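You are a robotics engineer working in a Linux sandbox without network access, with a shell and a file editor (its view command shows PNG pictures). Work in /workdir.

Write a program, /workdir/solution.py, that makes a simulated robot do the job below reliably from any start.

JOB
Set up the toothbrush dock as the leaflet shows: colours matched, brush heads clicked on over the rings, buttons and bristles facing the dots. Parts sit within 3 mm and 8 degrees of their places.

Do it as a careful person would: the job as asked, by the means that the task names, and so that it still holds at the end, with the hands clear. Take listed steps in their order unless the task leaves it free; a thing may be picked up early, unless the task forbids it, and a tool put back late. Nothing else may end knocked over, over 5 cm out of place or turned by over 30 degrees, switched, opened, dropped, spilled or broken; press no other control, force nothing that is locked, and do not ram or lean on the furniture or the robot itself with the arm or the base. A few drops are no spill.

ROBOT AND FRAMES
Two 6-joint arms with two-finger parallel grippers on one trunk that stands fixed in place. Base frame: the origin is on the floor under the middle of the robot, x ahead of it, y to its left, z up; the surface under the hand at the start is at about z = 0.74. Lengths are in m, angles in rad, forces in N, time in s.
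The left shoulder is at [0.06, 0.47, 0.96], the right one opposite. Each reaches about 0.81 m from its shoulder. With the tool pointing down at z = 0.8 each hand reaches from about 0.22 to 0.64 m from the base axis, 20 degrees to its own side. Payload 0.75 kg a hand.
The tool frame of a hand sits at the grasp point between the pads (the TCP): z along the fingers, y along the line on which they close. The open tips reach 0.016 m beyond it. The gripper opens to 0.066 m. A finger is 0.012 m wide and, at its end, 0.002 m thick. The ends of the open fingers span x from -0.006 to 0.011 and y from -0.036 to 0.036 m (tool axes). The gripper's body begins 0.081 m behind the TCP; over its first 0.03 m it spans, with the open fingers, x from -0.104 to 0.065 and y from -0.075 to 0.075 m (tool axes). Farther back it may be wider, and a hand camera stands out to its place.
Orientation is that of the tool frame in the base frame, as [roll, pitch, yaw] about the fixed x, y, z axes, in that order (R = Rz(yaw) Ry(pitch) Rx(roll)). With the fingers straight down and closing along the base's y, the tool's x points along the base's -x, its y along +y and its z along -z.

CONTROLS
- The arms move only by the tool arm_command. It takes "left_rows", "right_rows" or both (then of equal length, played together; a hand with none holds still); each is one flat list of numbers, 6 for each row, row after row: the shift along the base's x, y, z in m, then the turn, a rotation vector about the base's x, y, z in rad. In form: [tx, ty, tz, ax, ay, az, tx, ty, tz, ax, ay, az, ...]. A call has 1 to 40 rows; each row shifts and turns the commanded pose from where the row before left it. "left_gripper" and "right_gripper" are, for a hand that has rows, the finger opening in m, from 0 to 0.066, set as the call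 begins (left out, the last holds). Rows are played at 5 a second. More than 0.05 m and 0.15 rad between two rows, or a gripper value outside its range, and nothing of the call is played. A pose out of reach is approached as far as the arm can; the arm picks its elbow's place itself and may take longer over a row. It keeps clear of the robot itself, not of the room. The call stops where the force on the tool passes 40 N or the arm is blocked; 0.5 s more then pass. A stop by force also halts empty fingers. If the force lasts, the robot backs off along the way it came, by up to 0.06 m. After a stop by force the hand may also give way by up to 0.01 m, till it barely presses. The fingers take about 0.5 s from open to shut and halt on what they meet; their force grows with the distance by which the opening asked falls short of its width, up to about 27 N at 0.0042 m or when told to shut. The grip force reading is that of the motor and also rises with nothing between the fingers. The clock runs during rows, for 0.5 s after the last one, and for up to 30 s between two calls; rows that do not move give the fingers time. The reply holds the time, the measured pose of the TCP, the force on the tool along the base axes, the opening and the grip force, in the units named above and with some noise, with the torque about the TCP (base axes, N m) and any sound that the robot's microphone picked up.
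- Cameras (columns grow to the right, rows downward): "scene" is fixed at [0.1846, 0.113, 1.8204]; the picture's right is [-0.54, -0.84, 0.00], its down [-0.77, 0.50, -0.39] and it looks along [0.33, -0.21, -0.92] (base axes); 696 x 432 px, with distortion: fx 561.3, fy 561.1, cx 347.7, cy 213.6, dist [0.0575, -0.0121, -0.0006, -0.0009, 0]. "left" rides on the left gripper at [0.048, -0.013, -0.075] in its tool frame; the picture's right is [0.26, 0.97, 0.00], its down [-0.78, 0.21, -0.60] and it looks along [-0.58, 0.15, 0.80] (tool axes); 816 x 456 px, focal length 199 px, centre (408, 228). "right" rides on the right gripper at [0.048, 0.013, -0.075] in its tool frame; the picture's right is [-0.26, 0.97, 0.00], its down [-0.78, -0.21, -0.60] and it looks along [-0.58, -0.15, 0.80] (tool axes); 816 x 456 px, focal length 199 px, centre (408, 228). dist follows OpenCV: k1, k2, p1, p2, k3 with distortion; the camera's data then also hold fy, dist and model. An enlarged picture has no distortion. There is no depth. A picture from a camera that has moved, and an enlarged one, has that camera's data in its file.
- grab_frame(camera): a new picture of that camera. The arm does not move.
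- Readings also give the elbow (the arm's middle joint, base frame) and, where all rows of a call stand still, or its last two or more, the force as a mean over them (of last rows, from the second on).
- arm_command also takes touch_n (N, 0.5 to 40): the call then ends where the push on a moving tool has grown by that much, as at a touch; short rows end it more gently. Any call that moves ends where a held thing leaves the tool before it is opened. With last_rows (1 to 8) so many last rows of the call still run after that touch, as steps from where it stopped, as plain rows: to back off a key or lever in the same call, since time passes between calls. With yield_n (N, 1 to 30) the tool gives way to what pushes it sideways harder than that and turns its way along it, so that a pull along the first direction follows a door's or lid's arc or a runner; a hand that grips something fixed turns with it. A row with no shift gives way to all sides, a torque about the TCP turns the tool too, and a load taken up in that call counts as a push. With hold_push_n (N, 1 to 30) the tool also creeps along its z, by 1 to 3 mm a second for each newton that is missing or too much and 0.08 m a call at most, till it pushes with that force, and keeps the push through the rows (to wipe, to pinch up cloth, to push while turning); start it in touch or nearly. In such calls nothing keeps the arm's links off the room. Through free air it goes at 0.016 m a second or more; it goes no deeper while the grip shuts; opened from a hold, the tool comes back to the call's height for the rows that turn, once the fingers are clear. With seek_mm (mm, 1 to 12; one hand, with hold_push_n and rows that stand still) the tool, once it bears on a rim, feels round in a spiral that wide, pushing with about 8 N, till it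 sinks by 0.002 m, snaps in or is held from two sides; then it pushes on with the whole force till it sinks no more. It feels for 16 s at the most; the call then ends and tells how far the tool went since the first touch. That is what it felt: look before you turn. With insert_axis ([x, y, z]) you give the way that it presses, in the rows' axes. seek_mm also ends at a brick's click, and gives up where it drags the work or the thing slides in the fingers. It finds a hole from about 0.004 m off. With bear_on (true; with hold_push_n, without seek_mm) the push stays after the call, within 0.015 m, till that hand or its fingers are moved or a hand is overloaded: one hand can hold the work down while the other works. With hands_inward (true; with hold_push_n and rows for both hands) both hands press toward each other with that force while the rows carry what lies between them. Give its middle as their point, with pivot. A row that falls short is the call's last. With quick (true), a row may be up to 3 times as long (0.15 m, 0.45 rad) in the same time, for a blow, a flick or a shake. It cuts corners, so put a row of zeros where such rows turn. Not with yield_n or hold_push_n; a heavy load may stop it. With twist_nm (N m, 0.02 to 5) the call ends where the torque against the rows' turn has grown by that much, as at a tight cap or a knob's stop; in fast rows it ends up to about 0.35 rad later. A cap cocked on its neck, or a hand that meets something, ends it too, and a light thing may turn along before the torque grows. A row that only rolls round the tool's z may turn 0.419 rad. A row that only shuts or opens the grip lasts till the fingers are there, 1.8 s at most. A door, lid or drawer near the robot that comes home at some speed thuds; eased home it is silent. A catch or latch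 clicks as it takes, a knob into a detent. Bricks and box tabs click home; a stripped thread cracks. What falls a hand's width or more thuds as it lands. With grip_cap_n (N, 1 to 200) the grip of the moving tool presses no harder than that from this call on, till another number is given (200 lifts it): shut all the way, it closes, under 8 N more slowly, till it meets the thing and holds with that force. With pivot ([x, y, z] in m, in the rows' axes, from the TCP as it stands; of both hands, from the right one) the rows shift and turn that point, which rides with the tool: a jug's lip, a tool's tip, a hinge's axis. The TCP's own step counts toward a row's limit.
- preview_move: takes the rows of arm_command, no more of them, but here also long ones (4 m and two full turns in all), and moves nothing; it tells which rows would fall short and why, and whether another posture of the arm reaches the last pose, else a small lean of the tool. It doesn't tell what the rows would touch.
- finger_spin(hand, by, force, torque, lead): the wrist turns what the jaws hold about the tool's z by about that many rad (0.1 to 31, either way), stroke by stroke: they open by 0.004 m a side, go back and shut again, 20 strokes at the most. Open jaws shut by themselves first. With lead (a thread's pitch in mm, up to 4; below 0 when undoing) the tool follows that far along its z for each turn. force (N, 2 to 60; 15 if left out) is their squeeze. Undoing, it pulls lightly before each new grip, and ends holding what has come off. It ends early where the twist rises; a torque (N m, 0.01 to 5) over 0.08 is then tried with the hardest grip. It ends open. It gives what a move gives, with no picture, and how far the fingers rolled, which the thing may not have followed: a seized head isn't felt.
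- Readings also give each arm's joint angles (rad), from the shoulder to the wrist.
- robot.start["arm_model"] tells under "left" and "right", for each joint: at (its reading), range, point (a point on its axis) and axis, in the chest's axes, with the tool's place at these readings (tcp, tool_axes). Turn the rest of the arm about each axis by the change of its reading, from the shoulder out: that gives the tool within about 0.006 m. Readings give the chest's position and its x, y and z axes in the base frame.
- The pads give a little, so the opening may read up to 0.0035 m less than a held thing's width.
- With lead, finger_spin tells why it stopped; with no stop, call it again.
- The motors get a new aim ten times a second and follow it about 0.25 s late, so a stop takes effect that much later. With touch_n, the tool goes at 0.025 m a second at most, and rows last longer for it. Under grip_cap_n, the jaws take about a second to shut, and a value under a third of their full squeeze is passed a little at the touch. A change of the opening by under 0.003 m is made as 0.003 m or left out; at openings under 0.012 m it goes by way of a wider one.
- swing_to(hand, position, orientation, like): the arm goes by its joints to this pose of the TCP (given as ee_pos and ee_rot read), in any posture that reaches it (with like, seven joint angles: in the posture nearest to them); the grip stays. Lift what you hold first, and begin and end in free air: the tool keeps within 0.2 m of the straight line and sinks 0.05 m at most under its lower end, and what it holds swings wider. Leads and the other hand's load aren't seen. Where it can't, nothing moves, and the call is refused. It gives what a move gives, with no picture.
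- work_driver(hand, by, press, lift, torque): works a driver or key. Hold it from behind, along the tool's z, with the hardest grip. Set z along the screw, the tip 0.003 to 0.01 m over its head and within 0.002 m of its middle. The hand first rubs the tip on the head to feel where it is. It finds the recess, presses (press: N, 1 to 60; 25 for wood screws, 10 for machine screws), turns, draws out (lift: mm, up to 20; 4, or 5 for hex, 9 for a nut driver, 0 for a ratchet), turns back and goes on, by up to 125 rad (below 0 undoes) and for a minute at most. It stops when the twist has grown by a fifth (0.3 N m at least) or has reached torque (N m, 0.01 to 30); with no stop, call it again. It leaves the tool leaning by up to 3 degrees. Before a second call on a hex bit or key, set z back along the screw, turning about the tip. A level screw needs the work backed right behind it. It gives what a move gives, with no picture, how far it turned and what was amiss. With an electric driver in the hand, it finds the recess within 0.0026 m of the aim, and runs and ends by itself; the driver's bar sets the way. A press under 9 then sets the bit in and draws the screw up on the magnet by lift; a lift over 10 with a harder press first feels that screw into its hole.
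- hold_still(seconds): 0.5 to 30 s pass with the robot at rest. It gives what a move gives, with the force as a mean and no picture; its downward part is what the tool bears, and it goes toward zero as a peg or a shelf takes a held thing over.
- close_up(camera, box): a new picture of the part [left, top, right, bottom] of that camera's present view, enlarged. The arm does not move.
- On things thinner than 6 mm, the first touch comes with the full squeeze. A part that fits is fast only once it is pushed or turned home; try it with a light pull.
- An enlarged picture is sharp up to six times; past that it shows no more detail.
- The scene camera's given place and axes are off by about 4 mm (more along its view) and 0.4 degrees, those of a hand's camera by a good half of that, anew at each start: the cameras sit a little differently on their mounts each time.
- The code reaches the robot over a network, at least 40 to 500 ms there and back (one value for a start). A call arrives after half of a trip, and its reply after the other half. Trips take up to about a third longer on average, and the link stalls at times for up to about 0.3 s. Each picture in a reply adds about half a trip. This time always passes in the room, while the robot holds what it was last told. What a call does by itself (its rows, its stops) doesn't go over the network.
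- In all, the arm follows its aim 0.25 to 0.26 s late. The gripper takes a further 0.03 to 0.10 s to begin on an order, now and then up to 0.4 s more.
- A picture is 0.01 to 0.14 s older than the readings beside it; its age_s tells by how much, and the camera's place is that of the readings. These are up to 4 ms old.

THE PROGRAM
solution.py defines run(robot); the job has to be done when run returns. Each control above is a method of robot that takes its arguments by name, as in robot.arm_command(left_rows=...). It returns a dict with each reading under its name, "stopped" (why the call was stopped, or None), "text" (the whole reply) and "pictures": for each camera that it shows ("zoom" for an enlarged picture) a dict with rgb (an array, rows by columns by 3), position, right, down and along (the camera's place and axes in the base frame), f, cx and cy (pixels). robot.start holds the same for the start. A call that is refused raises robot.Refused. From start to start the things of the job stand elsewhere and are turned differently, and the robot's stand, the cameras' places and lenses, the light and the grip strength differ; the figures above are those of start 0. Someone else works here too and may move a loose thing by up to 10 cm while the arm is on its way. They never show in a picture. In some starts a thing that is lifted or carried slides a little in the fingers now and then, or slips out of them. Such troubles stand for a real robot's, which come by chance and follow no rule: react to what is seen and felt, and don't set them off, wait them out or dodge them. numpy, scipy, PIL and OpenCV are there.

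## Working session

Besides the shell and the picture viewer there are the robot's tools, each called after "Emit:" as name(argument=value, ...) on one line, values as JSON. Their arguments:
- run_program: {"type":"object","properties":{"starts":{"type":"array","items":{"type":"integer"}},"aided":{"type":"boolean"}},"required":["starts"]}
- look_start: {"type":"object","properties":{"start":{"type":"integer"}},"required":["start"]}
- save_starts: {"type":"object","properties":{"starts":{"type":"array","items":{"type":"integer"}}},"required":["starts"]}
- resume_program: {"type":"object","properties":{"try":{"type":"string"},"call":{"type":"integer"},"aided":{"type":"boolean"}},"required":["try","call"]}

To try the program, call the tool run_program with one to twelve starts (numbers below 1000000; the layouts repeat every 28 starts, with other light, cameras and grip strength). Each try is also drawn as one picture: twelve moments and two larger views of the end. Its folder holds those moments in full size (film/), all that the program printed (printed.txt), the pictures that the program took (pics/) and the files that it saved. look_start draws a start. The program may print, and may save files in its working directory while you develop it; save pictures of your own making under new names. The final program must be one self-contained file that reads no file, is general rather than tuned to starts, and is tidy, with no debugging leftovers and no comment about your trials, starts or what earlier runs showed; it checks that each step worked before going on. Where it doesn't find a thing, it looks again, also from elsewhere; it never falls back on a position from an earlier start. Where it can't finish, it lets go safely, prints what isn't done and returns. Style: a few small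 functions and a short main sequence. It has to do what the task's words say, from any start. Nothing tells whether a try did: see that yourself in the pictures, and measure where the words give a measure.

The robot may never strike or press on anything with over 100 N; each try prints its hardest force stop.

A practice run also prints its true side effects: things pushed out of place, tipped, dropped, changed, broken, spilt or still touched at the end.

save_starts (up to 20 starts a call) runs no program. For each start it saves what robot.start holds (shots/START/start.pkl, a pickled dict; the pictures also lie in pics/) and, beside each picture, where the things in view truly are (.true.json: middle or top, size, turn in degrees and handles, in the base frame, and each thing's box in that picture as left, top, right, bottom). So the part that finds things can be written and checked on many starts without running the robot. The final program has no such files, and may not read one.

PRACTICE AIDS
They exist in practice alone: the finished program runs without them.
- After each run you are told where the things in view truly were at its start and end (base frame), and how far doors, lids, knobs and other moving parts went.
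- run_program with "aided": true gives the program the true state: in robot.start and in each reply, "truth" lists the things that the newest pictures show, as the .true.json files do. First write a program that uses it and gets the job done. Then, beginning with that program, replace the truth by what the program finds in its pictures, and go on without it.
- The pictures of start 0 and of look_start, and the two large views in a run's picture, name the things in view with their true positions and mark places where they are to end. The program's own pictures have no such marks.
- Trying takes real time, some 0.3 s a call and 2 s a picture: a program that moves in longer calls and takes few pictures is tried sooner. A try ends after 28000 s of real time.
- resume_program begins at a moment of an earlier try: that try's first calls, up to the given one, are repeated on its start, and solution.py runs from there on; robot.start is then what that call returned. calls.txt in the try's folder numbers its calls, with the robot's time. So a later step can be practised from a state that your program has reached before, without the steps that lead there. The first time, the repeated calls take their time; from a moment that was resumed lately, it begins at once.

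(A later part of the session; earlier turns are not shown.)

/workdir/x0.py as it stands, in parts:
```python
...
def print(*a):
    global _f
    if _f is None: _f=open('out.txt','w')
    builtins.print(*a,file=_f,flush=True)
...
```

```bash
cd /workdir && ls && for f in src/*.py; do echo "=== $f"; cat $f; done
```

```text
__pycache__
bundle.py
dev.py
dockobs.pkl
errdata.pkl
kin.py
mont.py
pics
runs
shots
solution.py
src
start0
t_col.py
t_dock.py
t_err.py
t_err2.py
t_f.py
t_f2.py
t_fr.py
t_fr2.py
t_fr3.py
t_q.py
truth.py
v
vis0.py
x0.py
xa.py
=== src/a_geom.py
import cv2
import numpy as np
from scipy.ndimage import gaussian_filter1d
from scipy.spatial.transform import Rotation

MM = 1e-3
DEG = np.pi / 180
UP = np.array([0.0, 0.0, 1.0])
TABLE = 0.74


# ---------------------------------------------------------------- poses

def pose(p=(0, 0, 0), turn=(0, 0, 0)):
    """4x4 pose from a position and a rotation vector or matrix."""
    T = np.eye(4)
    turn = np.asarray(turn, float)
    T[:3, :3] = turn if turn.ndim == 2 else cv2.Rodrigues(turn)[0]
    T[:3, 3] = p
    return T


def inv(T):
    return pose(-T[:3, :3].T @ T[:3, 3], T[:3, :3].T)


def apply(T, P):
    return np.asarray(P, float) @ T[:3, :3].T + T[:3, 3]


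def rotvec(R):
    return Rotation.from_matrix(R[:3, :3]).as_rotvec()


def gap(A, B):
    """Shift and turn (base axes) that lead from pose A to pose B."""
    return np.r_[B[:3, 3] - A[:3, 3], rotvec(B[:3, :3] @ A[:3, :3].T)]


def moved(T, step):
    return pose(T[:3, 3] + step[:3], pose(turn=step[3:])[:3, :3] @ T[:3, :3])


def shifted(T, shift):
    return pose(shift) @ T


def upright(p, yaw=0.0):
    return pose(p, UP * yaw)


def yaw_of(T):
    return np.arctan2(T[1, 0] - T[0, 1], T[0, 0] + T[1, 1])


def tilt_of(T):
    return np.arccos(np.clip(T[2, 2], -1, 1))


def wrap(a):
    return (a + np.pi) % (2 * np.pi) - np.pi


def unit(v):
    return v / np.maximum(np.linalg.norm(v, axis=-1, keepdims=True), 1e-12)


def norm(v):
    return np.linalg.norm(v, axis=-1)
=== src/b_shape.py


# ---------------------------------------------------------------- shapes

def section(level, at, angle):
    """Points of a rounded rectangle (z, half x, half y, corner radius; mm) with these outward normals."""
    z, a, b, r = level if len(level) == 4 else (level[0],) + (level[1],) * 3
    c, s = np.cos(angle), np.sin(angle)
    return np.c_[at[0] + (a - r) * np.sign(c) + r * c, at[1] + (b - r) * np.sign(s) + r * s, z + 0 * c] * MM


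class Shape:
    """A part as its picture edges and as the convex solids that hide things. Sizes are given in mm.

    Each edge has a kind: what lies on its inner side (a colour, 'light', 'dark' or 'any')."""
    FACETS = np.arange(16) * np.pi / 8 + 1e-6
    AROUND = np.arange(360) * DEG + 1e-6

    def __init__(self):
        self.curves, self.walls, self.solids, self.corners = [], [], [], []

    def line(self, kind, a, b, out, step=2.0):
        a, b = np.array(a) * MM, np.array(b) * MM
        n = max(2, int(norm(b - a) / MM / step))
        P = a + (b - a) * ((np.arange(n) + 0.5) / n)[:, None]
        self.curves.append((kind, P, np.tile(unit(b - a), (n, 1)), np.tile(out, (n, 1)), None))

    def rim(self, kind, level, at=(0, 0), half=None, frame=None, step=2.0):
        """A closed edge; half = 1 keeps the half that faces the camera, -1 the other."""
        ring = section(level, at, np.r_[self.AROUND, 1e-6])
        way = np.r_[0, np.cumsum(norm(np.diff(ring, axis=0)))]
        n = max(20, int(way[-1] / MM / step))
        s = (np.arange(n) + 0.5) / n * way[-1]
        P = np.array([np.interp(s, way, ring[:, i]) for i in range(3)]).T
        angle = np.interp(s, way, np.arange(361) * DEG)
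        out = np.c_[np.cos(angle), np.sin(angle), 0 * angle]
        along = np.cross(UP, out)
        if frame is not None:
            P, along, out = apply(frame, P), along @ frame[:3, :3].T, out @ frame[:3, :3].T
        self.curves.append((kind, P, along, out, half))

    def body(self, kind, levels, at=(0, 0), step=2.0):
        """A stack of frusta; their outlines count as edges unless kind is None."""
        for low, high in zip(levels, levels[1:]):
            A, B = section(low, at, self.FACETS), section(high, at, self.FACETS)
            N = self.wall_normals(A, B, self.FACETS)
            self.solids.append((np.r_[N, [UP, -UP]], np.r_[(N * A).sum(1), B[0, 2], -A[0, 2]]))
            self.corners.append(np.r_[A, B])
            if kind:
                A, B = section(low, at, self.AROUND), section(high, at, self.AROUND)
                self.walls.append((kind, A, B, self.wall_normals(A, B, self.AROUND), step))

    @staticmethod
    def wall_normals(A, B, angle):
        return unit(np.cross(np.c_[-np.sin(angle), np.cos(angle), 0 * angle], B - A))

    def edges(self, eye):
        """Kinds, points, tangents and outward directions of the edges seen from eye (own frame)."""
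        found = []
        for kind, P, along, out, half in self.curves:
            keep = np.ones(len(P), bool) if half is None else half * (unit(eye - P) * out).sum(1) > 0.02
            found.append((kind, P[keep], along[keep], out[keep]))
        for kind, A, B, N, step in self.walls:
            facing = ((eye - A) * N).sum(1) > 0
            for i in np.flatnonzero(facing != np.roll(facing, 1)):
                n = max(2, int(norm(B[i] - A[i]) / MM / step))
                P = A[i] + (B[i] - A[i]) * ((np.arange(n) + 0.5) / n)[:, None]
                found.append((kind, P, np.tile(unit(B[i] - A[i]), (n, 1)), np.tile(N[i], (n, 1))))
        kinds = np.concatenate([np.full(len(f[1]), f[0], "U8") for f in found])
        P, along, out = (np.concatenate([f[i] for f in found]) for i in (1, 2, 3))
        keep = ~self.hides(eye, P, -0.35 * MM)
        return kinds[keep], P[keep], along[keep], out[keep]

    def hides(self, eye, P, margin):
        """Which points lie behind the solids, grown by margin, as seen from eye (own frame)."""
        hidden = np.zeros(len(P), bool)
        for N, d in self.solids:
            rate = (P - eye) @ N.T
            t = (d + margin - N @ eye) / np.where(np.abs(rate) < 1e-12, 1e-12, rate)
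            enter = np.where(rate < 0, t, 0).max(1)
            hidden |= enter < np.minimum(np.where(rate >= 0, t, 1).min(1), 1)
        return hidden
=== src/d_view.py


# ---------------------------------------------------------------- pictures

def tint(rgb):
    """Colour without its brightness: red against green, and blue against both."""
    r, g, b = np.moveaxis(np.log(np.asarray(rgb, np.float32) + 12), -1, 0)
    return np.stack([(r - g) * 0.707, (b - (r + g) / 2) * 0.816], -1)


def sample(image, uv):
    """Values of an image at an array (rows x columns x 2) of pixel places."""
    uv = uv.astype(np.float32)
    return cv2.remap(image, uv[..., 0], uv[..., 1], cv2.INTER_LINEAR, borderMode=cv2.BORDER_REPLICATE)


class View:
    """A picture with the pose of its camera and the shapes that may stand in the way."""

    def __init__(self, picture, T, white=(1, 1, 1), blockers=()):
        self.rgb = picture["rgb"].astype(np.float32) / np.float32(white)
        self.f = np.array([picture["f"], picture.get("fy", picture["f"])])
        self.centre = np.array([picture["cx"], picture["cy"]]) - 0.5
        if "dist" in picture:
            K = np.array([[self.f[0], 0, self.centre[0]], [0, self.f[1], self.centre[1]], [0, 0, 1]])
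            self.rgb = cv2.undistort(self.rgb, K, np.array(picture["dist"], float))
        self.size = np.array(self.rgb.shape[1::-1])
        self.T, self.blockers = T, list(blockers)
        self.soft = cv2.GaussianBlur(self.rgb, (0, 0), 0.8)
        self.tint, self.planes = tint(self.soft), {}

    @property
    def eye(self):
        return self.T[:3, 3]

    def project(self, P):
        q = apply(inv(self.T), P)
        return q[..., :2] / np.maximum(q[..., 2:], 1e-3) * self.f + self.centre

    def ray(self, uv):
        q = (np.asarray(uv, float) - self.centre) / self.f
        return unit(np.concatenate([q, np.ones(q.shape[:-1] + (1,))], -1)) @ self.T[:3, :3].T

    def at_height(self, uv, z):
        d = self.ray(uv)
        return self.eye + d * ((z - self.eye[2]) / np.minimum(d[..., 2:], -1e-3))

    def shows(self, P, border=3, skip=None):
        uv = self.project(P)
        seen = ((uv > border) & (uv < self.size - 1 - border)).all(-1)
        for shape, T in self.blockers:
            if shape is not skip:
                seen &= ~shape.hides(apply(inv(T), self.eye), apply(inv(T), P), 0.8 * MM)
        return seen

    def plane(self, kind):
        """An image that is high where the picture looks like this kind."""
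        if kind not in self.planes:
            if kind in ("light", "dark", "any"):
                value = np.log(self.soft.mean(2) + 12) * (-1.5 if kind == "dark" else 1.5)
            else:
                hue = unit(TINTS[kind])
                along, across = self.tint @ hue, np.abs(self.tint @ [-hue[1], hue[0]])
                value = np.clip((along - 1.6 * across) / norm(TINTS[kind]), 0, 0.9)
            self.planes[kind] = value.astype(np.float32)
        return self.planes[kind]

    def outline(self, shape, T):
        """The edges of a shape at pose T that this picture should show, with pixels and normals."""
        kinds, P, along, out = shape.edges(apply(inv(T), self.eye))
        W = apply(T, P)
        uv = self.project(W)
        tangent = unit(self.project(apply(T, P + 0.1 * MM * along)) - uv)
        normal = tangent @ np.array([[0, 1], [-1, 0]])
        normal *= np.sign((normal * (self.project(apply(T, P + 0.1 * MM * out)) - uv)).sum(1))[:, None]
        keep = self.shows(W, skip=shape)
        return kinds[keep], P[keep], uv[keep], normal[keep]

    def contrast(self, kinds, uv, normal, width):
        """How well each place (edges x trials x 2) looks like its edge."""
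        score = np.zeros(uv.shape[:2], np.float32)
        for kind in set(kinds):
            rows = kinds == kind
            off = normal[rows, None] * width
            step = sample(self.plane(kind), uv[rows] - off) - sample(self.plane(kind), uv[rows] + off)
            score[rows] = np.abs(step) if kind == "any" else step
        return score

    def seek_edges(self, kinds, uv, normal, reach):
        """For each edge point, how far along its normal the picture has that edge, and whether it does."""
        s = np.arange(-reach - 4, reach + 4.1, 0.5)
        places = uv[:, None] + normal[:, None] * s[:, None]
        score = self.contrast(kinds, places, normal, 1.5)
        rows = np.arange(len(uv))
        best = (np.minimum(score, 0.5 + 0.1 * score) * np.exp(-0.5 * (s / reach) ** 2) * (np.abs(s) <= reach)).argmax(1)
        best = np.clip(best, 8, len(s) - 9)
        side = normal[:, None, ::-1] * [1, -1]
        profile = sum(sample(self.rgb, places + k * side) for k in (-1, 0, 1))
        colour = unit(profile[rows, best + 5] - profile[rows, best - 5])
        slope = gaussian_filter1d((profile * colour[:, None]).sum(2), 1.8, axis=1, order=1)
        near = best[:, None] + np.arange(-5, 6)
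        peak = near[rows, slope[rows[:, None], near].argmax(1)]
        a, b, c = (slope[rows, peak + k] for k in (-1, 0, 1))
        sub = np.clip(0.5 * (a - c) / np.minimum(a - 2 * b + c, -1e-6), -1, 1)
        return s[peak] + 0.5 * sub, (score[rows, best] > 0.09) & (np.abs(peak - best) < 5)


def best_shift(view, shape, T, reach):
    """The pose T, moved across the view by up to reach pixels to where its outline matches best."""
    kinds, P, uv, normal = view.outline(shape, T)
    if len(P) < 8:
        return T, 0.0
    every = slice(None, None, 1 + len(P) // 160)
    step = max(1.5, reach / 24)
    grid = np.stack(np.meshgrid(*[np.arange(-reach, reach + 0.1, step)] * 2), -1).reshape(-1, 2)
    score = view.contrast(kinds[every], uv[every, None] + grid, normal[every], max(2.0, step))
    weight = np.array([1.0 if k in TINTS else 0.4 for k in kinds[every]])
    score = weight @ np.clip(score, -0.1, 0.5) / weight.sum() * (1 - 0.15 * (norm(grid) / reach) ** 2)
    middle = view.project(apply(T, P.mean(0)))
    turn = np.cross(view.ray(middle), view.ray(middle + grid[score.argmax()]))
    return pose(view.eye, turn) @ pose(-view.eye) @ T, score.max()


def fit(views, shape, T, spread, reach=(6, 4, 3, 2, 2), prior=None):
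    """Refine the pose T of a shape on its edges in some views.

    spread is how far (m, rad; base axes) it may differ from prior. Returns the pose and the share of edges found."""
    prior = T if prior is None else prior
    stiff = 1 / np.asarray(spread, float)
    share = 0.0
    for r in reach:
        rows, misses, total = [], [], 0
        for view in views:
            kinds, P, uv, normal = view.outline(shape, T)
            total += len(P)
            if len(P) < 4:
                continue
            miss, ok = view.seek_edges(kinds, uv, normal, r)
            slopes = [((view.project(apply(moved(T, d), P)) - uv) * normal).sum(1) for d in np.eye(6) * 1e-5]
            rows.append(np.array(slopes).T[ok] / 1e-5)
            misses.append(miss[ok])
        if sum(map(len, misses)) < 8:
            return T, 0.0
        J, miss = np.concatenate(rows), np.concatenate(misses)
        step = np.zeros(6)
        for scale in np.geomspace(r, max(0.4, r / 5), 6):
            w = 0.5 / (1 + ((miss - J @ step) / scale) ** 2) ** 2
            step = np.linalg.solve((J.T * w) @ J + np.diag(stiff ** 2), (J.T * w) @ miss + stiff ** 2 * gap(T, prior))
        T = moved(T, step)
        share = (np.abs(miss - J @ step) < 1.0).sum() / total
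    return T, share
=== src/e_arm.py


# ---------------------------------------------------------------- arms

UPPER_ARM, FOREARM, HAND = np.array([0.06, 0.0, 0.3]), 0.3, 0.1998
TOOL_AXES = np.array([[0, 0, 1], [0, 1, 0], [-1, 0, 0]], float)
JOINT_LOW = np.array([-3.05, -1.81, 0.04, -3.05, 0.0, -3.05])
JOINT_HIGH = np.array([3.05, 1.22, 3.1, 3.05, 2.19, 3.05])
OPEN = 0.066


def about(axis, angle):
    """Rotation matrices about the x, y or z axis (0, 1, 2)."""
    R = np.zeros(np.shape(angle) + (3, 3))
    i, j = (axis + 1) % 3, (axis + 2) % 3
    R[..., axis, axis] = 1
    R[..., i, i] = R[..., j, j] = np.cos(angle)
    R[..., j, i], R[..., i, j] = np.sin(angle), -np.sin(angle)
    return R


def forward(shoulder, q):
    """Tool poses for joint angles (... x 6)."""
    q = np.moveaxis(np.asarray(q, float), -1, 0)
    upper = about(2, q[0]) @ about(1, q[1])
    fore = upper @ about(1, q[2] - np.pi / 2)
    T = np.zeros(q.shape[1:] + (4, 4))
    T[..., :3, :3] = fore @ about(0, q[3]) @ about(1, q[4]) @ about(0, q[5]) @ TOOL_AXES
    T[..., :3, 3] = shoulder + upper @ UPPER_ARM + FOREARM * fore[..., 0] + HAND * T[..., :3, 2]
    T[..., 3, 3] = 1
    return T


def backward(shoulder, T):
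    """Joint angles for tool poses; out of reach the elbow comes out straight."""
    w = T[..., :3, 3] - HAND * T[..., :3, 2] - shoulder
    a, d, crook = norm(UPPER_ARM), norm(w), np.arctan2(UPPER_ARM[0], UPPER_ARM[2])
    elbow = np.arccos(np.clip((d ** 2 - a ** 2 - FOREARM ** 2) / (2 * a * FOREARM), -1, 1))
    lean = np.arccos(w[..., 2] / d) - np.arctan2(FOREARM * np.sin(elbow), a + FOREARM * np.cos(elbow))
    q = [np.arctan2(w[..., 1], w[..., 0]), lean - crook, elbow + crook]
    M = np.swapaxes(about(2, q[0]) @ about(1, q[1] + q[2] - np.pi / 2), -1, -2) @ T[..., :3, :3] @ TOOL_AXES.T
    return np.stack(q + [np.arctan2(M[..., 1, 0], -M[..., 2, 0]), np.arccos(np.clip(M[..., 0, 0], -1, 1)),
                         np.arctan2(M[..., 0, 1], M[..., 0, 2])], -1)


def jacobian(shoulder, q, point=(0, 0, 0)):
    """How a point of the tool shifts, and the tool turns, with each joint."""
    T = forward(shoulder, q + np.r_[np.zeros((1, 6)), np.eye(6) * 1e-5]) @ pose(point)
    return np.array([gap(T[0], B) for B in T[1:]]).T / 1e-5


def friction(q):
    """For each joint: how far its aim must be set off against gravity, and its dead band to either side."""
    elbow = UPPER_ARM[0] * np.cos(q[1]) + UPPER_ARM[2] * np.sin(q[1])
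    fore = FOREARM * np.sin(q[1] + q[2])
    hand = 0.09 * (np.sin(q[1] + q[2]) * np.cos(q[4]) + np.cos(q[1] + q[2]) * np.sin(q[4]) * np.cos(q[3]))
    on_elbow = 9.8 * fore + 6.4 * hand
    on_shoulder = 17.2 * elbow + on_elbow
    sag = np.array([0, -3.7 * on_shoulder, -3.0 * on_elbow, 0, 0, 0])
    return sag * 1e-3, np.array([2.7, 7 + 2.1 * on_shoulder, 3.2 * on_elbow, 3.5, 3.5, 4.0]) * 1e-3


class Stopped(Exception):
    """A move met something or lost its load."""


class Arm:
    """One arm, driven by its joints' true angles: the readings plus the offsets that the camera has shown."""

    def __init__(self, robot, side):
        self.robot, self.side = robot, side
        start = robot.start
        self.shoulder = np.add(start["chest position"], np.array(start["arm_model"][side]["point"][1]) @ start["chest axes"])
        self.offset, self.slack, self.opening = np.zeros(6), np.zeros(6), OPEN
        self.take(start)

    def take(self, reply):
        self.reply = reply
        read = pose(reply[self.side + "_ee_pos"], Rotation.from_euler("xyz", reply[self.side + "_ee_rot"]).as_matrix())
        self.read = backward(self.shoulder, read)
        self.width = reply[self.side + "_grip_width"]
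        self.force = np.array(reply[self.side + "_wrist_force"])

    @property
    def q(self):
        return self.read + self.offset

    @property
    def tool(self):
        return forward(self.shoulder, self.q)

    def aim_for(self, read, slack):
        return forward(self.shoulder, read + friction(read)[0] + slack)

    def send(self, aims, opening=None, **options):
        """Plays the rows that lead through these aims, the first being the present one."""
        rows = []
        for A, B in zip(aims, aims[1:]):
            step = gap(A, B)
            n = int(max(norm(step[:3]) / 0.049, norm(step[3:]) / 0.148)) + 1
            rows += [step / n] * n
        if opening is not None:
            self.opening = options[self.side + "_gripper"] = float(np.clip(opening, 0, OPEN))
        for i in range(0, len(rows), 40):
            self.take(self.robot.arm_command(**{self.side + "_rows": np.ravel(rows[i:i + 40]).tolist()}, **options))
            if self.reply["stopped"]:
                break

    def follow(self, path, opening=None, rest=0, **options):
        """Moves through a list of joint angles, one a row, with the aims set ahead by the joints' friction."""
        begin, read, slack = self.read, self.read, self.slack
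        aims = [self.aim_for(read, slack)]
        for q in path:
            step = q - self.offset - read
            slack = np.where(np.abs(step) > 4e-4, np.sign(step) * friction(read + step)[1], slack)
            if len(aims) == 1 and len(path) > 1:
                aims.append(self.aim_for(read, slack))
            read = read + step
            aims.append(self.aim_for(read, slack))
        self.send(aims + aims[-1:] * rest, opening, **options)
        band = friction(self.read)[1]
        went = (np.abs(self.read - begin) > 4e-3) & (np.abs(slack) > 0.99 * friction(read)[1]) & (slack * (self.read - begin) > 0)
        self.miss = read - self.read
        self.slack = np.where(went, np.sign(slack) * band, np.clip(slack + read - self.read, -band, band))

    def joints(self, T):
        return backward(self.shoulder, T)

    def glide(self, goal, step=0.012, **options):
        """Moves the tool along a straight line."""
        start = self.tool
        way = gap(start, goal)
        n = int(max(norm(way[:3]) / step, norm(way[3:]) / (5 * step))) + 1
        self.follow([self.joints(moved(start, way * (k + 1) / n)) for k in range(n)], **options)
```

```bash
cd /workdir && for f in dev.py xa.py x0.py bundle.py t_dock.py t_err2.py truth.py mont.py; do echo "=== $f"; cat $f; done
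```

```text
=== dev.py
import sys,glob,pickle,json,os
def load_src(g,names=None):
    for f in sorted(glob.glob('/workdir/src/*.py')):
        if names is None or os.path.basename(f)[0] in names: exec(compile(open(f).read(),f,'exec'),g)
def draw(view,items,scale=1,reach=None):
    import cv2,numpy as np
    im=cv2.resize(np.clip(view.rgb,0,255).astype(np.uint8)[:,:,::-1],None,fx=scale,fy=scale,interpolation=cv2.INTER_CUBIC)
    for sh,T in items:
        k,P,uv,n=view.outline(sh,T)
        if len(P)==0: continue
        m,ok=view.seek_edges(k,uv,n,reach or 2)
        for u,mm,o in zip(uv,m,ok):
            col=(0,255,0) if o and abs(mm)<1 else (0,0,255)
            cv2.circle(im,tuple(((u+.5)*scale*16-8).astype(int)),12,col,-1,cv2.LINE_AA,4)
    return im
def cam_pose(p):
    import numpy as np
    R=np.array([p['right'],p['down'],p['along']]).T
    u,_,vt=np.linalg.svd(R); T=np.eye(4);T[:3,:3]=u@vt;T[:3,3]=p['position'];return T
=== xa.py
import sys; sys.path.insert(0,'/workdir')
from dev import *
from x0 import print,tool_R
import pickle,time
=== x0.py
import numpy as np, cv2, pickle, time
from scipy.spatial.transform import Rotation as Rot
np.set_printoptions(precision=4,suppress=True,linewidth=150)
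def tool_R(az,tilt,roll=0):
    return (Rot.from_euler('z',az)*Rot.from_euler('y',-tilt)*Rot.from_matrix(np.diag([-1.,1,-1]))*Rot.from_euler('z',roll)).as_matrix()
import builtins
_f=None
def print(*a):
    global _f
    if _f is None: _f=open('out.txt','w')
    builtins.print(*a,file=_f,flush=True)
class X:
    def __init__(s,robot):
        s.r=robot; s.last=robot.start; s.log=[]
        s.cmd={h:s.pose(h) for h in ('left','right')}
    def pose(s,h):
        return np.array(s.last[h+'_ee_pos']),Rot.from_euler('xyz',s.last[h+'_ee_rot']).as_matrix()
    def go(s,h,p,R=None,grip=None,step=0.03,turn=0.12,still=0,**kw):
        p0,R0=s.cmd[h]; R=R0 if R is None else R; p=np.array(p,float)
        rv=Rot.from_matrix(R@R0.T).as_rotvec()
        n=int(max(1,np.ceil(np.linalg.norm(p-p0)/step),np.ceil(np.linalg.norm(rv)/turn)))
        rows=list(np.r_[p-p0,rv]/n)*n+[0.]*6*still
        a={h+'_rows':[float(x) for x in rows]}
        if grip is not None: a[h+'_gripper']=grip
        t=time.time()
        s.last=s.r.arm_command(**a,**kw); s.cmd[h]=(p,R)
        q,Q=s.pose(h)
        print(h,'to',p,'err mm',(q-p)*1e3,'deg',np.degrees(Rot.from_matrix(Q@R.T).as_rotvec()),'F',s.last[h+'_wrist_force'],s.last['stopped'],'real %.1f'%(time.time()-t),list(s.last.get('pictures',{})))
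        s.log.append(('go',h,p,R,s.last))
        return s.last
    def pic(s,name,cam,box=None):
        t=time.time()
        r=s.r.grab_frame(camera=cam) if box is None else s.r.close_up(camera=cam,box=[int(b) for b in box])
        p=r['pictures'][cam if box is None else 'zoom']
        cv2.imwrite(name+'.png',p['rgb'][:,:,::-1]); s.log.append(('pic',name,cam,p,{k:v for k,v in s.last.items() if k!='pictures'},r.get('truth')))
        return p
    def zoom_at(s,name,cam,P,k):
        p=s.pic(name+'_w',cam)
        d=np.array(P)-p['position']; u=p['f']*d@p['right']/(d@p['along'])+p['cx']; v=p['f']*d@p['down']/(d@p['along'])+p['cy']
        H,W=p['rgb'].shape[:2]
        u=np.clip(u,W/2/k,W-W/2/k); v=np.clip(v,H/2/k,H-H/2/k)
        return s.pic(name,cam,[u-W/2/k,v-H/2/k,u+W/2/k,v+H/2/k])
    def save(s): pickle.dump(s.log,open('log.pkl','wb'))
=== bundle.py
import numpy as np
def bundle(G,make,par,free,obs,iters=4,spread=(.02,)*3+(.2,)*3,verbose=True):
    """obs: list of [view,T]"""
    fit,apply,moved=G['fit'],G['apply'],G['moved']
    for it in range(iters):
        sh=make(par); shs=[make({**par,k:par[k]+1e-3}) for k in free]
        H=np.eye(len(free))*1e-2; g=np.zeros(len(free)); res=[]
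        for o in obs:
            v=o[0]; o[1],share=fit([v],sh,o[1],spread,reach=(4,3,2) if it else (8,6,4,3,2)); T=o[1]
            k,P,uv,n=v.outline(sh,T)
            if share<0.2: continue
            m,ok=v.seek_edges(k,uv,n,3 if it>0 else 5)
            A=np.array([((v.project(apply(moved(T,d),P))-uv)*n).sum(1)/1e-5 for d in np.eye(6)*1e-5]).T
            B=[]
            for s2 in shs:
                k2,P2,uv2,_=v.outline(s2,T)
                if len(P2)!=len(P):
                    j=np.linalg.norm(P[:,None]-P2[None],axis=2).argmin(1); uv2=uv2[j]
                b=((uv2-uv)*n).sum(1)/1e-3; b[np.abs(b)>50]=0; B.append(b)
            B=np.array(B).T; w=ok/(1+(m/(0.7 if it>1 else 2))**2)**2
            AA=(A.T*w)@A+np.diag(1/np.array(spread)**2); AB=(A.T*w)@B
            H+=(B.T*w)@B-AB.T@np.linalg.solve(AA,AB); g+=(B.T*w)@m-AB.T@np.linalg.solve(AA,(A.T*w)@m)
            res.append(np.median(np.abs(m[ok])))
        d=np.linalg.solve(H,g)
        for k,x in zip(free,d): par[k]+=x
        if verbose: print(it,len(res),'med res %.3f'%np.mean(res),'step %.3f'%np.abs(d).max())
    sd=np.sqrt(np.diag(np.linalg.inv(H)))*.4
    print(' '.join(f'{k}={par[k]:.2f}({s:.2f})' for k,s in zip(free,sd)))
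    return par
=== t_dock.py
from dev import *
from bundle import bundle
load_src(globals(),'abd')
from mont import mont
np.set_printoptions(precision=2,suppress=True,linewidth=170)
TINTS={k:np.array(v) for k,v in dict(teal=(-.5,.27),pink=(.27,-.06),blue=(-.17,.48),yellow=(.12,-.85),green=(-.2,-.18),orange=(.36,-.62)).items()}
par=dict(L=148,W=44,pr=20,pz=15.5,pz0=2,dz=18,dx=-86,dy=-25,dr=6,sx=-86,sy=7,sz=42,a=14,b=12,r=9,oa=17.2,ob=15.2,orr=12,tx=-126,ty=7,tz=36,tr=10.8,tor=13.7,bx=110,by=3,bz=26,br=26,bor=29)
def make(p):
    s=Shape()
    s.rim('light',(p['pz'],p['L'],p['W'],p['pr']),half=-1,step=5)
    s.rim('light',(p['pz0'],p['L'],p['W'],p['pr']),half=1,step=5)
    s.body(None,[(0,148,44,20),(15,148,44,20)])
    for i,c in enumerate(('teal','pink','blue','yellow')):
        s.rim(c,(p['dz'],p['dr']),(p['dx']+44*i,p['dy']))
        at=(p['sx']+44*i,p['sy'])
        s.rim('dark',(p['sz'],p['a'],p['b'],p['r']),at,step=3)
        s.rim('light',(p['sz'],p['oa'],p['ob'],p['orr']),at,step=3)
        s.body(None,[(18,17.2,15.2,12),(41.8,17.2,15.2,12)],at)
    for k in 'tb':
        at=(p[k+'x'],p[k+'y'])
        s.rim('dark',(p[k+'z'],p[k+'r']),at,step=3); s.rim('light',(p[k+'z'],p[k+'or']),at,step=3)
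    return s
sh=make(par); obs=[]; ims=[]
for st in (5,27,13):
    log=pickle.load(open(f'runs/007_start{st}/log.pkl','rb'))
    for l in log:
        if l[0]!='pic' or l[2]=='scene': continue
        t=[t for t in l[5] if 'dock' in t['name']]
        if not t: continue
        t=t[0]; T0=upright([*t['centre'][:2],TABLE],t['yaw']*DEG)
        v=View(l[3],cam_pose(l[3]))
        best=None
        for roll in (-4,0,4):
            T1=pose(v.eye,unit(T0[:3,3]-v.eye)*roll*DEG)@pose(-v.eye)@T0
            T,sc=best_shift(v,sh,T1,30); T,share=fit([v],sh,T,(.02,)*3+(.1,)*3,reach=(8,6,4,3,2))
            if best is None or share>best[1]: best=(T,share)
        T,share=best
        if share>.3: obs.append([v,T,st,l,T0])
        if len(ims)<8: ims.append(draw(v,[(sh,T)]))
print(len(obs))
mont(ims,'v/a.png',2)
free=[k for k in par if k not in ('sz',)]
par=bundle(globals(),make,par,free,obs,5)
pickle.dump([(o[2],o[3][2],o[3][4],o[0].T,o[1],o[4],fit([o[0]],make(par),o[1],(.02,)*3+(.1,)*3,reach=(2,))[1]) for o in obs],open('dockobs.pkl','wb'))
=== t_err2.py
from dev import *
load_src(globals(),'a')
from kin import *
from scipy.optimize import least_squares
np.set_printoptions(precision=1,suppress=True,linewidth=190)
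obs=pickle.load(open('dockobs.pkl','rb'))
def grav(K,q):
    p,R,J,P=K.fk(q,True); A=J[3:].T
    pts=[(1,(P[1]+P[2])/2,0.8),(2,(P[2]+P[4])/2,0.7),(4,P[4]+R[:,2]*0.09-R[:,0]*0.01,0.65)]
    t=np.zeros(6)
    for j in range(6):
        for k,c,m in pts:
            if k>=j or (k==4) or (k==2 and j<=2): t[j]+=A[j]@np.cross(c-P[j],[0,0,-9.81*m])
    return t
for st in (5,27,13):
  s0=pickle.load(open(f'shots/{st}/start.pkl','rb'))
  log=pickle.load(open(f'runs/007_start{st}/log.pkl','rb'))
  cmd={l[4]['time_s']:l for l in log if l[0]=='go'}
  for h in ('right','left'):
    K=Kin(s0,h); rows=[]
    M=inv(pose(s0[h+'_ee_pos'],Rot.from_euler('xyz',s0[h+'_ee_rot']).as_matrix()))@cam_pose(s0['pictures'][h])
    prev=None
    for s,hh,r,Tc,T,T0,share in obs:
        if s!=st or hh!=h: continue
        Tt=Tc@inv(M); q=np.array(r[h+'_joint angles'])[JO]
        qm=K.ik(Tt[:3,3],Tt[:3,:3],q); c=cmd[r['time_s']]; qc=K.ik(c[2],c[3],q)
        dirn=np.sign(qm-prev) if prev is not None else np.zeros(6); prev=qm
        if share>.45: rows.append((qm,inv(T)@Tc,T0,grav(K,qm),dirn))
    def res(x,use):
        out=[]
        for q,Tdc,T0,g,d in rows:
            dq=x[:6]+use[0]*x[15:21]*g+use[1]*x[21:27]*d
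            p,R=K.fk(q+dq); 
            pred=pose(p,R)@pose(x[6:9],x[9:12])
            meas=moved(T0,np.r_[x[12:14],0,0,0,x[14]])@Tdc@inv(M)
            if use[2]: meas=moved(meas,np.r_[x[27:30],0,0,0]); 
            out.append(gap(pred,meas)*[1e3,1e3,1e3,300,300,300])
        return np.r_[np.ravel(out),x[:6]/.04,x[6:9]/.002,x[9:12]/.004,x[12:14]/.0004,x[14]/.005,x[15:21]/.01,x[21:27]/.01,x[27:30]/.004]
    for use in ((0,0,0),(1,0,0),(1,1,0),(1,1,1)):
        f=least_squares(res,np.zeros(30),args=(use,),loss='soft_l1',x_scale=.01); x=f.x*1e3
        r=f.fun[:6*len(rows)].reshape(-1,6).std(0)*[1,1,1,57.3/300,57.3/300,57.3/300]
        print(st,h,use,' '.join('%.2f'%v for v in r),'off',x[:6],'mnt',x[6:12],'sag',x[15:21],'bl',x[21:27],x[27:])
=== truth.py
import json,pickle
def truth(s):
    out={}
    for c in ('scene','left','right'):
        for x in json.load(open(f'/workdir/shots/{s}/pics/000_{c}.true.json'))['things']:
            out[(x['name'],tuple(x['centre']))]=x
    return list(out.values())
=== mont.py
import sys,cv2,numpy as np
def mont(files,out,cols=3,scale=1.0,labels=None):
    ims=[cv2.imread(f) if isinstance(f,str) else f for f in files]
    ims=[cv2.resize(i,None,fx=scale,fy=scale,interpolation=cv2.INTER_AREA if scale<1 else cv2.INTER_CUBIC) for i in ims]
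    h=max(i.shape[0] for i in ims);w=max(i.shape[1] for i in ims)
    rows=(len(ims)+cols-1)//cols
    M=np.zeros((rows*h,cols*w,3),np.uint8)
    for k,i in enumerate(ims):
        r,c=divmod(k,cols);M[r*h:r*h+i.shape[0],c*w:c*w+i.shape[1]]=i
        l=labels[k] if labels else (files[k][-28:] if isinstance(files[k],str) else str(k))
        cv2.putText(M,l,(c*w+4,r*h+14),0,0.45,(0,255,255),1)
    cv2.imwrite(out,M)
if __name__=='__main__':
    mont(sys.argv[4:],sys.argv[1],int(sys.argv[2]),float(sys.argv[3]))
```

View /workdir/start0/pics/000_scene.png

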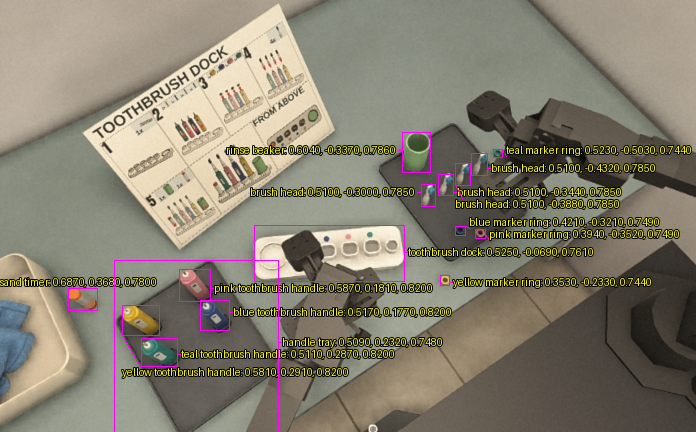

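```bash
cd /workdir && ls runs runs/006_start27 runs/006_start27/pics | head -80; cat shots/27/pics/000_scene.true.json | head -c 2500; ls v
```

```text
runs:
002_start1
004_start10
005_start10
006_start20
006_start27
007_start13
007_start27
007_start5
008_start27
009_start27
010_start27
011_start27
012_start27

runs/006_start27:
calls.txt
film
film.png
log.pkl
pics
printed.txt
s0.png
s1.png
s2.png
s3.png
s4.png
s5.png
s6.png
s7.png
s8.png
solution.py

runs/006_start27/pics:
000_left.json
000_left.png
000_right.json
000_right.png
000_scene.json
000_scene.png
004_scene.json
004_scene.png
005_zoom.json
005_zoom.png
006_scene.json
006_scene.png
007_zoom.json
007_zoom.png
008_scene.json
008_scene.png
009_zoom.json
009_zoom.png
010_scene.json
010_scene.png
011_zoom.json
011_zoom.png
012_scene.json
012_scene.png
013_zoom.json
013_zoom.png
014_scene.json
014_scene.png
015_zoom.json
015_zoom.png
016_scene.json
016_scene.png
017_zoom.json
017_zoom.png
018_scene.json
018_scene.png
019_zoom.json
019_zoom.png
020_scene.json
020_scene.png
021_zoom.json
021_zoom.png
{"time_s": 0.0, "things": [{"name": "toothbrush dock", "centre": [0.424, -0.041, 0.761], "size": [0.296, 0.088, 0.042], "yaw": -137.0, "tilt": 0, "foot_top_z": [0.74, 0.782], "box": [272, 213, 299, 280]}, {"name": "teal toothbrush handle", "centre": [0.429, 0.311, 0.82], "size": [0.026, 0.022, 0.149], "yaw": -78.0, "tilt": 0, "foot_top_z": [0.745, 0.894], "box": [186, 135, 205, 200]}, {"name": "teal marker ring", "centre": [0.556, -0.453, 0.749], "size": [0.018, 0.017, 0.008], "yaw": -153.0, "tilt": 0, "foot_top_z": [0.745, 0.753], "box": [557, 306, 570, 317]}, {"name": "pink toothbrush handle", "centre": [0.52, 0.217, 0.82], "size": [0.026, 0.022, 0.149], "yaw": -78.0, "tilt": 0, "foot_top_z": [0.745, 0.894], "box": [248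, 135, 264, 199]}, {"name": "pink marker ring", "centre": [0.416, -0.5, 0.744], "size": [0.018, 0.017, 0.008], "yaw": 35.0, "tilt": 0, "foot_top_z": [0.74, 0.748], "box": [543, 367, 559, 382]}, {"name": "blue toothbrush handle", "centre": [0.451, 0.203, 0.82], "size": [0.026, 0.022, 0.149], "yaw": -78.0, "tilt": 0, "foot_top_z": [0.745, 0.894], "box": [225, 143, 243, 210]}, {"name": "blue marker ring", "centre": [0.48, -0.237, 0.744], "size": [0.018, 0.017, 0.008], "yaw": 98.0, "tilt": 0, "foot_top_z": [0.74, 0.748], "box": [408, 277, 419, 286]}, {"name": "yellow toothbrush handle", "centre": [0.498, 0.325, 0.82], "size": [0.026, 0.022, 0.149], "yaw": -78.0, "tilt": 0, "foot_top_z": [0.745, 0.894], "box": [210, 128, 227, 190]}, {"name": "yellow marker ring", "centre": [0.434, -0.336, 0.749], "size": [0.018, 0.017, 0.008], "yaw": 130.0, "tilt": 0, "foot_top_z": [0.745, 0.753], "box": [441, 308, 454, 319]}, {"name": "rinse beaker", "centre": [0.634, -0.192, 0.781], "size": [0.05, 0.05, 0.082], "yaw": 41.0, "tilt": 0, "foot_top_z": [0.74, 0.822], "box": [431, 199, 461, 250]}, {"name": "sand timer", "centre": [0.427, 0.254, 0.785], "size": [0.02, 0.02, 0.08], "yaw": 30.0, "tilt": 0, "foot_top_z": [0.745, 0.825], "box": [204, 172, 218, 211]}, {"name": "brush head", "centre": [0.468, -0.299, 0.785], "size": [0.014, 0.018, 0.08], "yaw": -90.0, "tilt": 0, "foot_top_z": [0.745, 0.825], "box": [437, 250, 448, 299]}, {"name": "brush head", "centre": [0.468, -0.343, 0.785], "size": [0.014, 0.018, 0.08], "yaw": -90.0, "tilt": 0, "foot_top_z": [0.745, 0.825], "box": [461, 259, 474, 311]}, {"name": "brush head", "centre": [0.468, -0.387, 0.785], "size": [0.014, 0.018, 0.08], "yaw": -90.0, "tilt": 0, "foot_top_z": [0.745, 0.825], "box": [487, 270, 502, 32a.png
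b.png
c.png
```

```bash
cd /workdir && python3 mont.py v/a.png 3 0.7 runs/006_start27/s[0-8].png && cat runs/012_start27/printed.txt | head -40; python3 -c "
import pickle
s=pickle.load(open('shots/27/start.pkl','rb'))
print({k:v for k,v in s.items() if k not in('pictures','arm_model','text')})
"
```

```text
{'stopped': None, 'time_s': 0.0, 'left_ee_pos': [0.3507, 0.0462, 0.986], 'left_ee_rot': [3.129, -0.009, 3.14], 'left_wrist_force': [0.7, 0.2, -0.1], 'left_wrist_torque': [0.03, -0.02, -0.01], 'left_grip_width': 0.066, 'left_gripper_force': 0.0, 'left_joint angles': [0.969, 0.593, 0.0, 0.944, 0.0, 1.62, 0.967], 'left_elbow': [0.1831, 0.2909, 1.1761], 'right_ee_pos': [0.4211, -0.2985, 1.0097], 'right_ee_rot': [-3.138, -0.009, -3.14], 'right_wrist_force': [1.0, -0.7, -0.7], 'right_wrist_torque': [-0.01, 0.03, 0.01], 'right_grip_width': 0.066, 'right_gripper_force': 0.2, 'right_joint angles': [0.443, 0.152, 0.0, 1.546, 0.0, 1.454, 0.442], 'right_elbow': [0.1539, -0.4249, 1.2481], 'chest position': [0.0001, 0.0001, 0.9598], 'chest axes': [[1.0, -0.0002, 0.0], [0.0002, 1.0, 0.0], [0.0, 0.0, 1.0]]}
```

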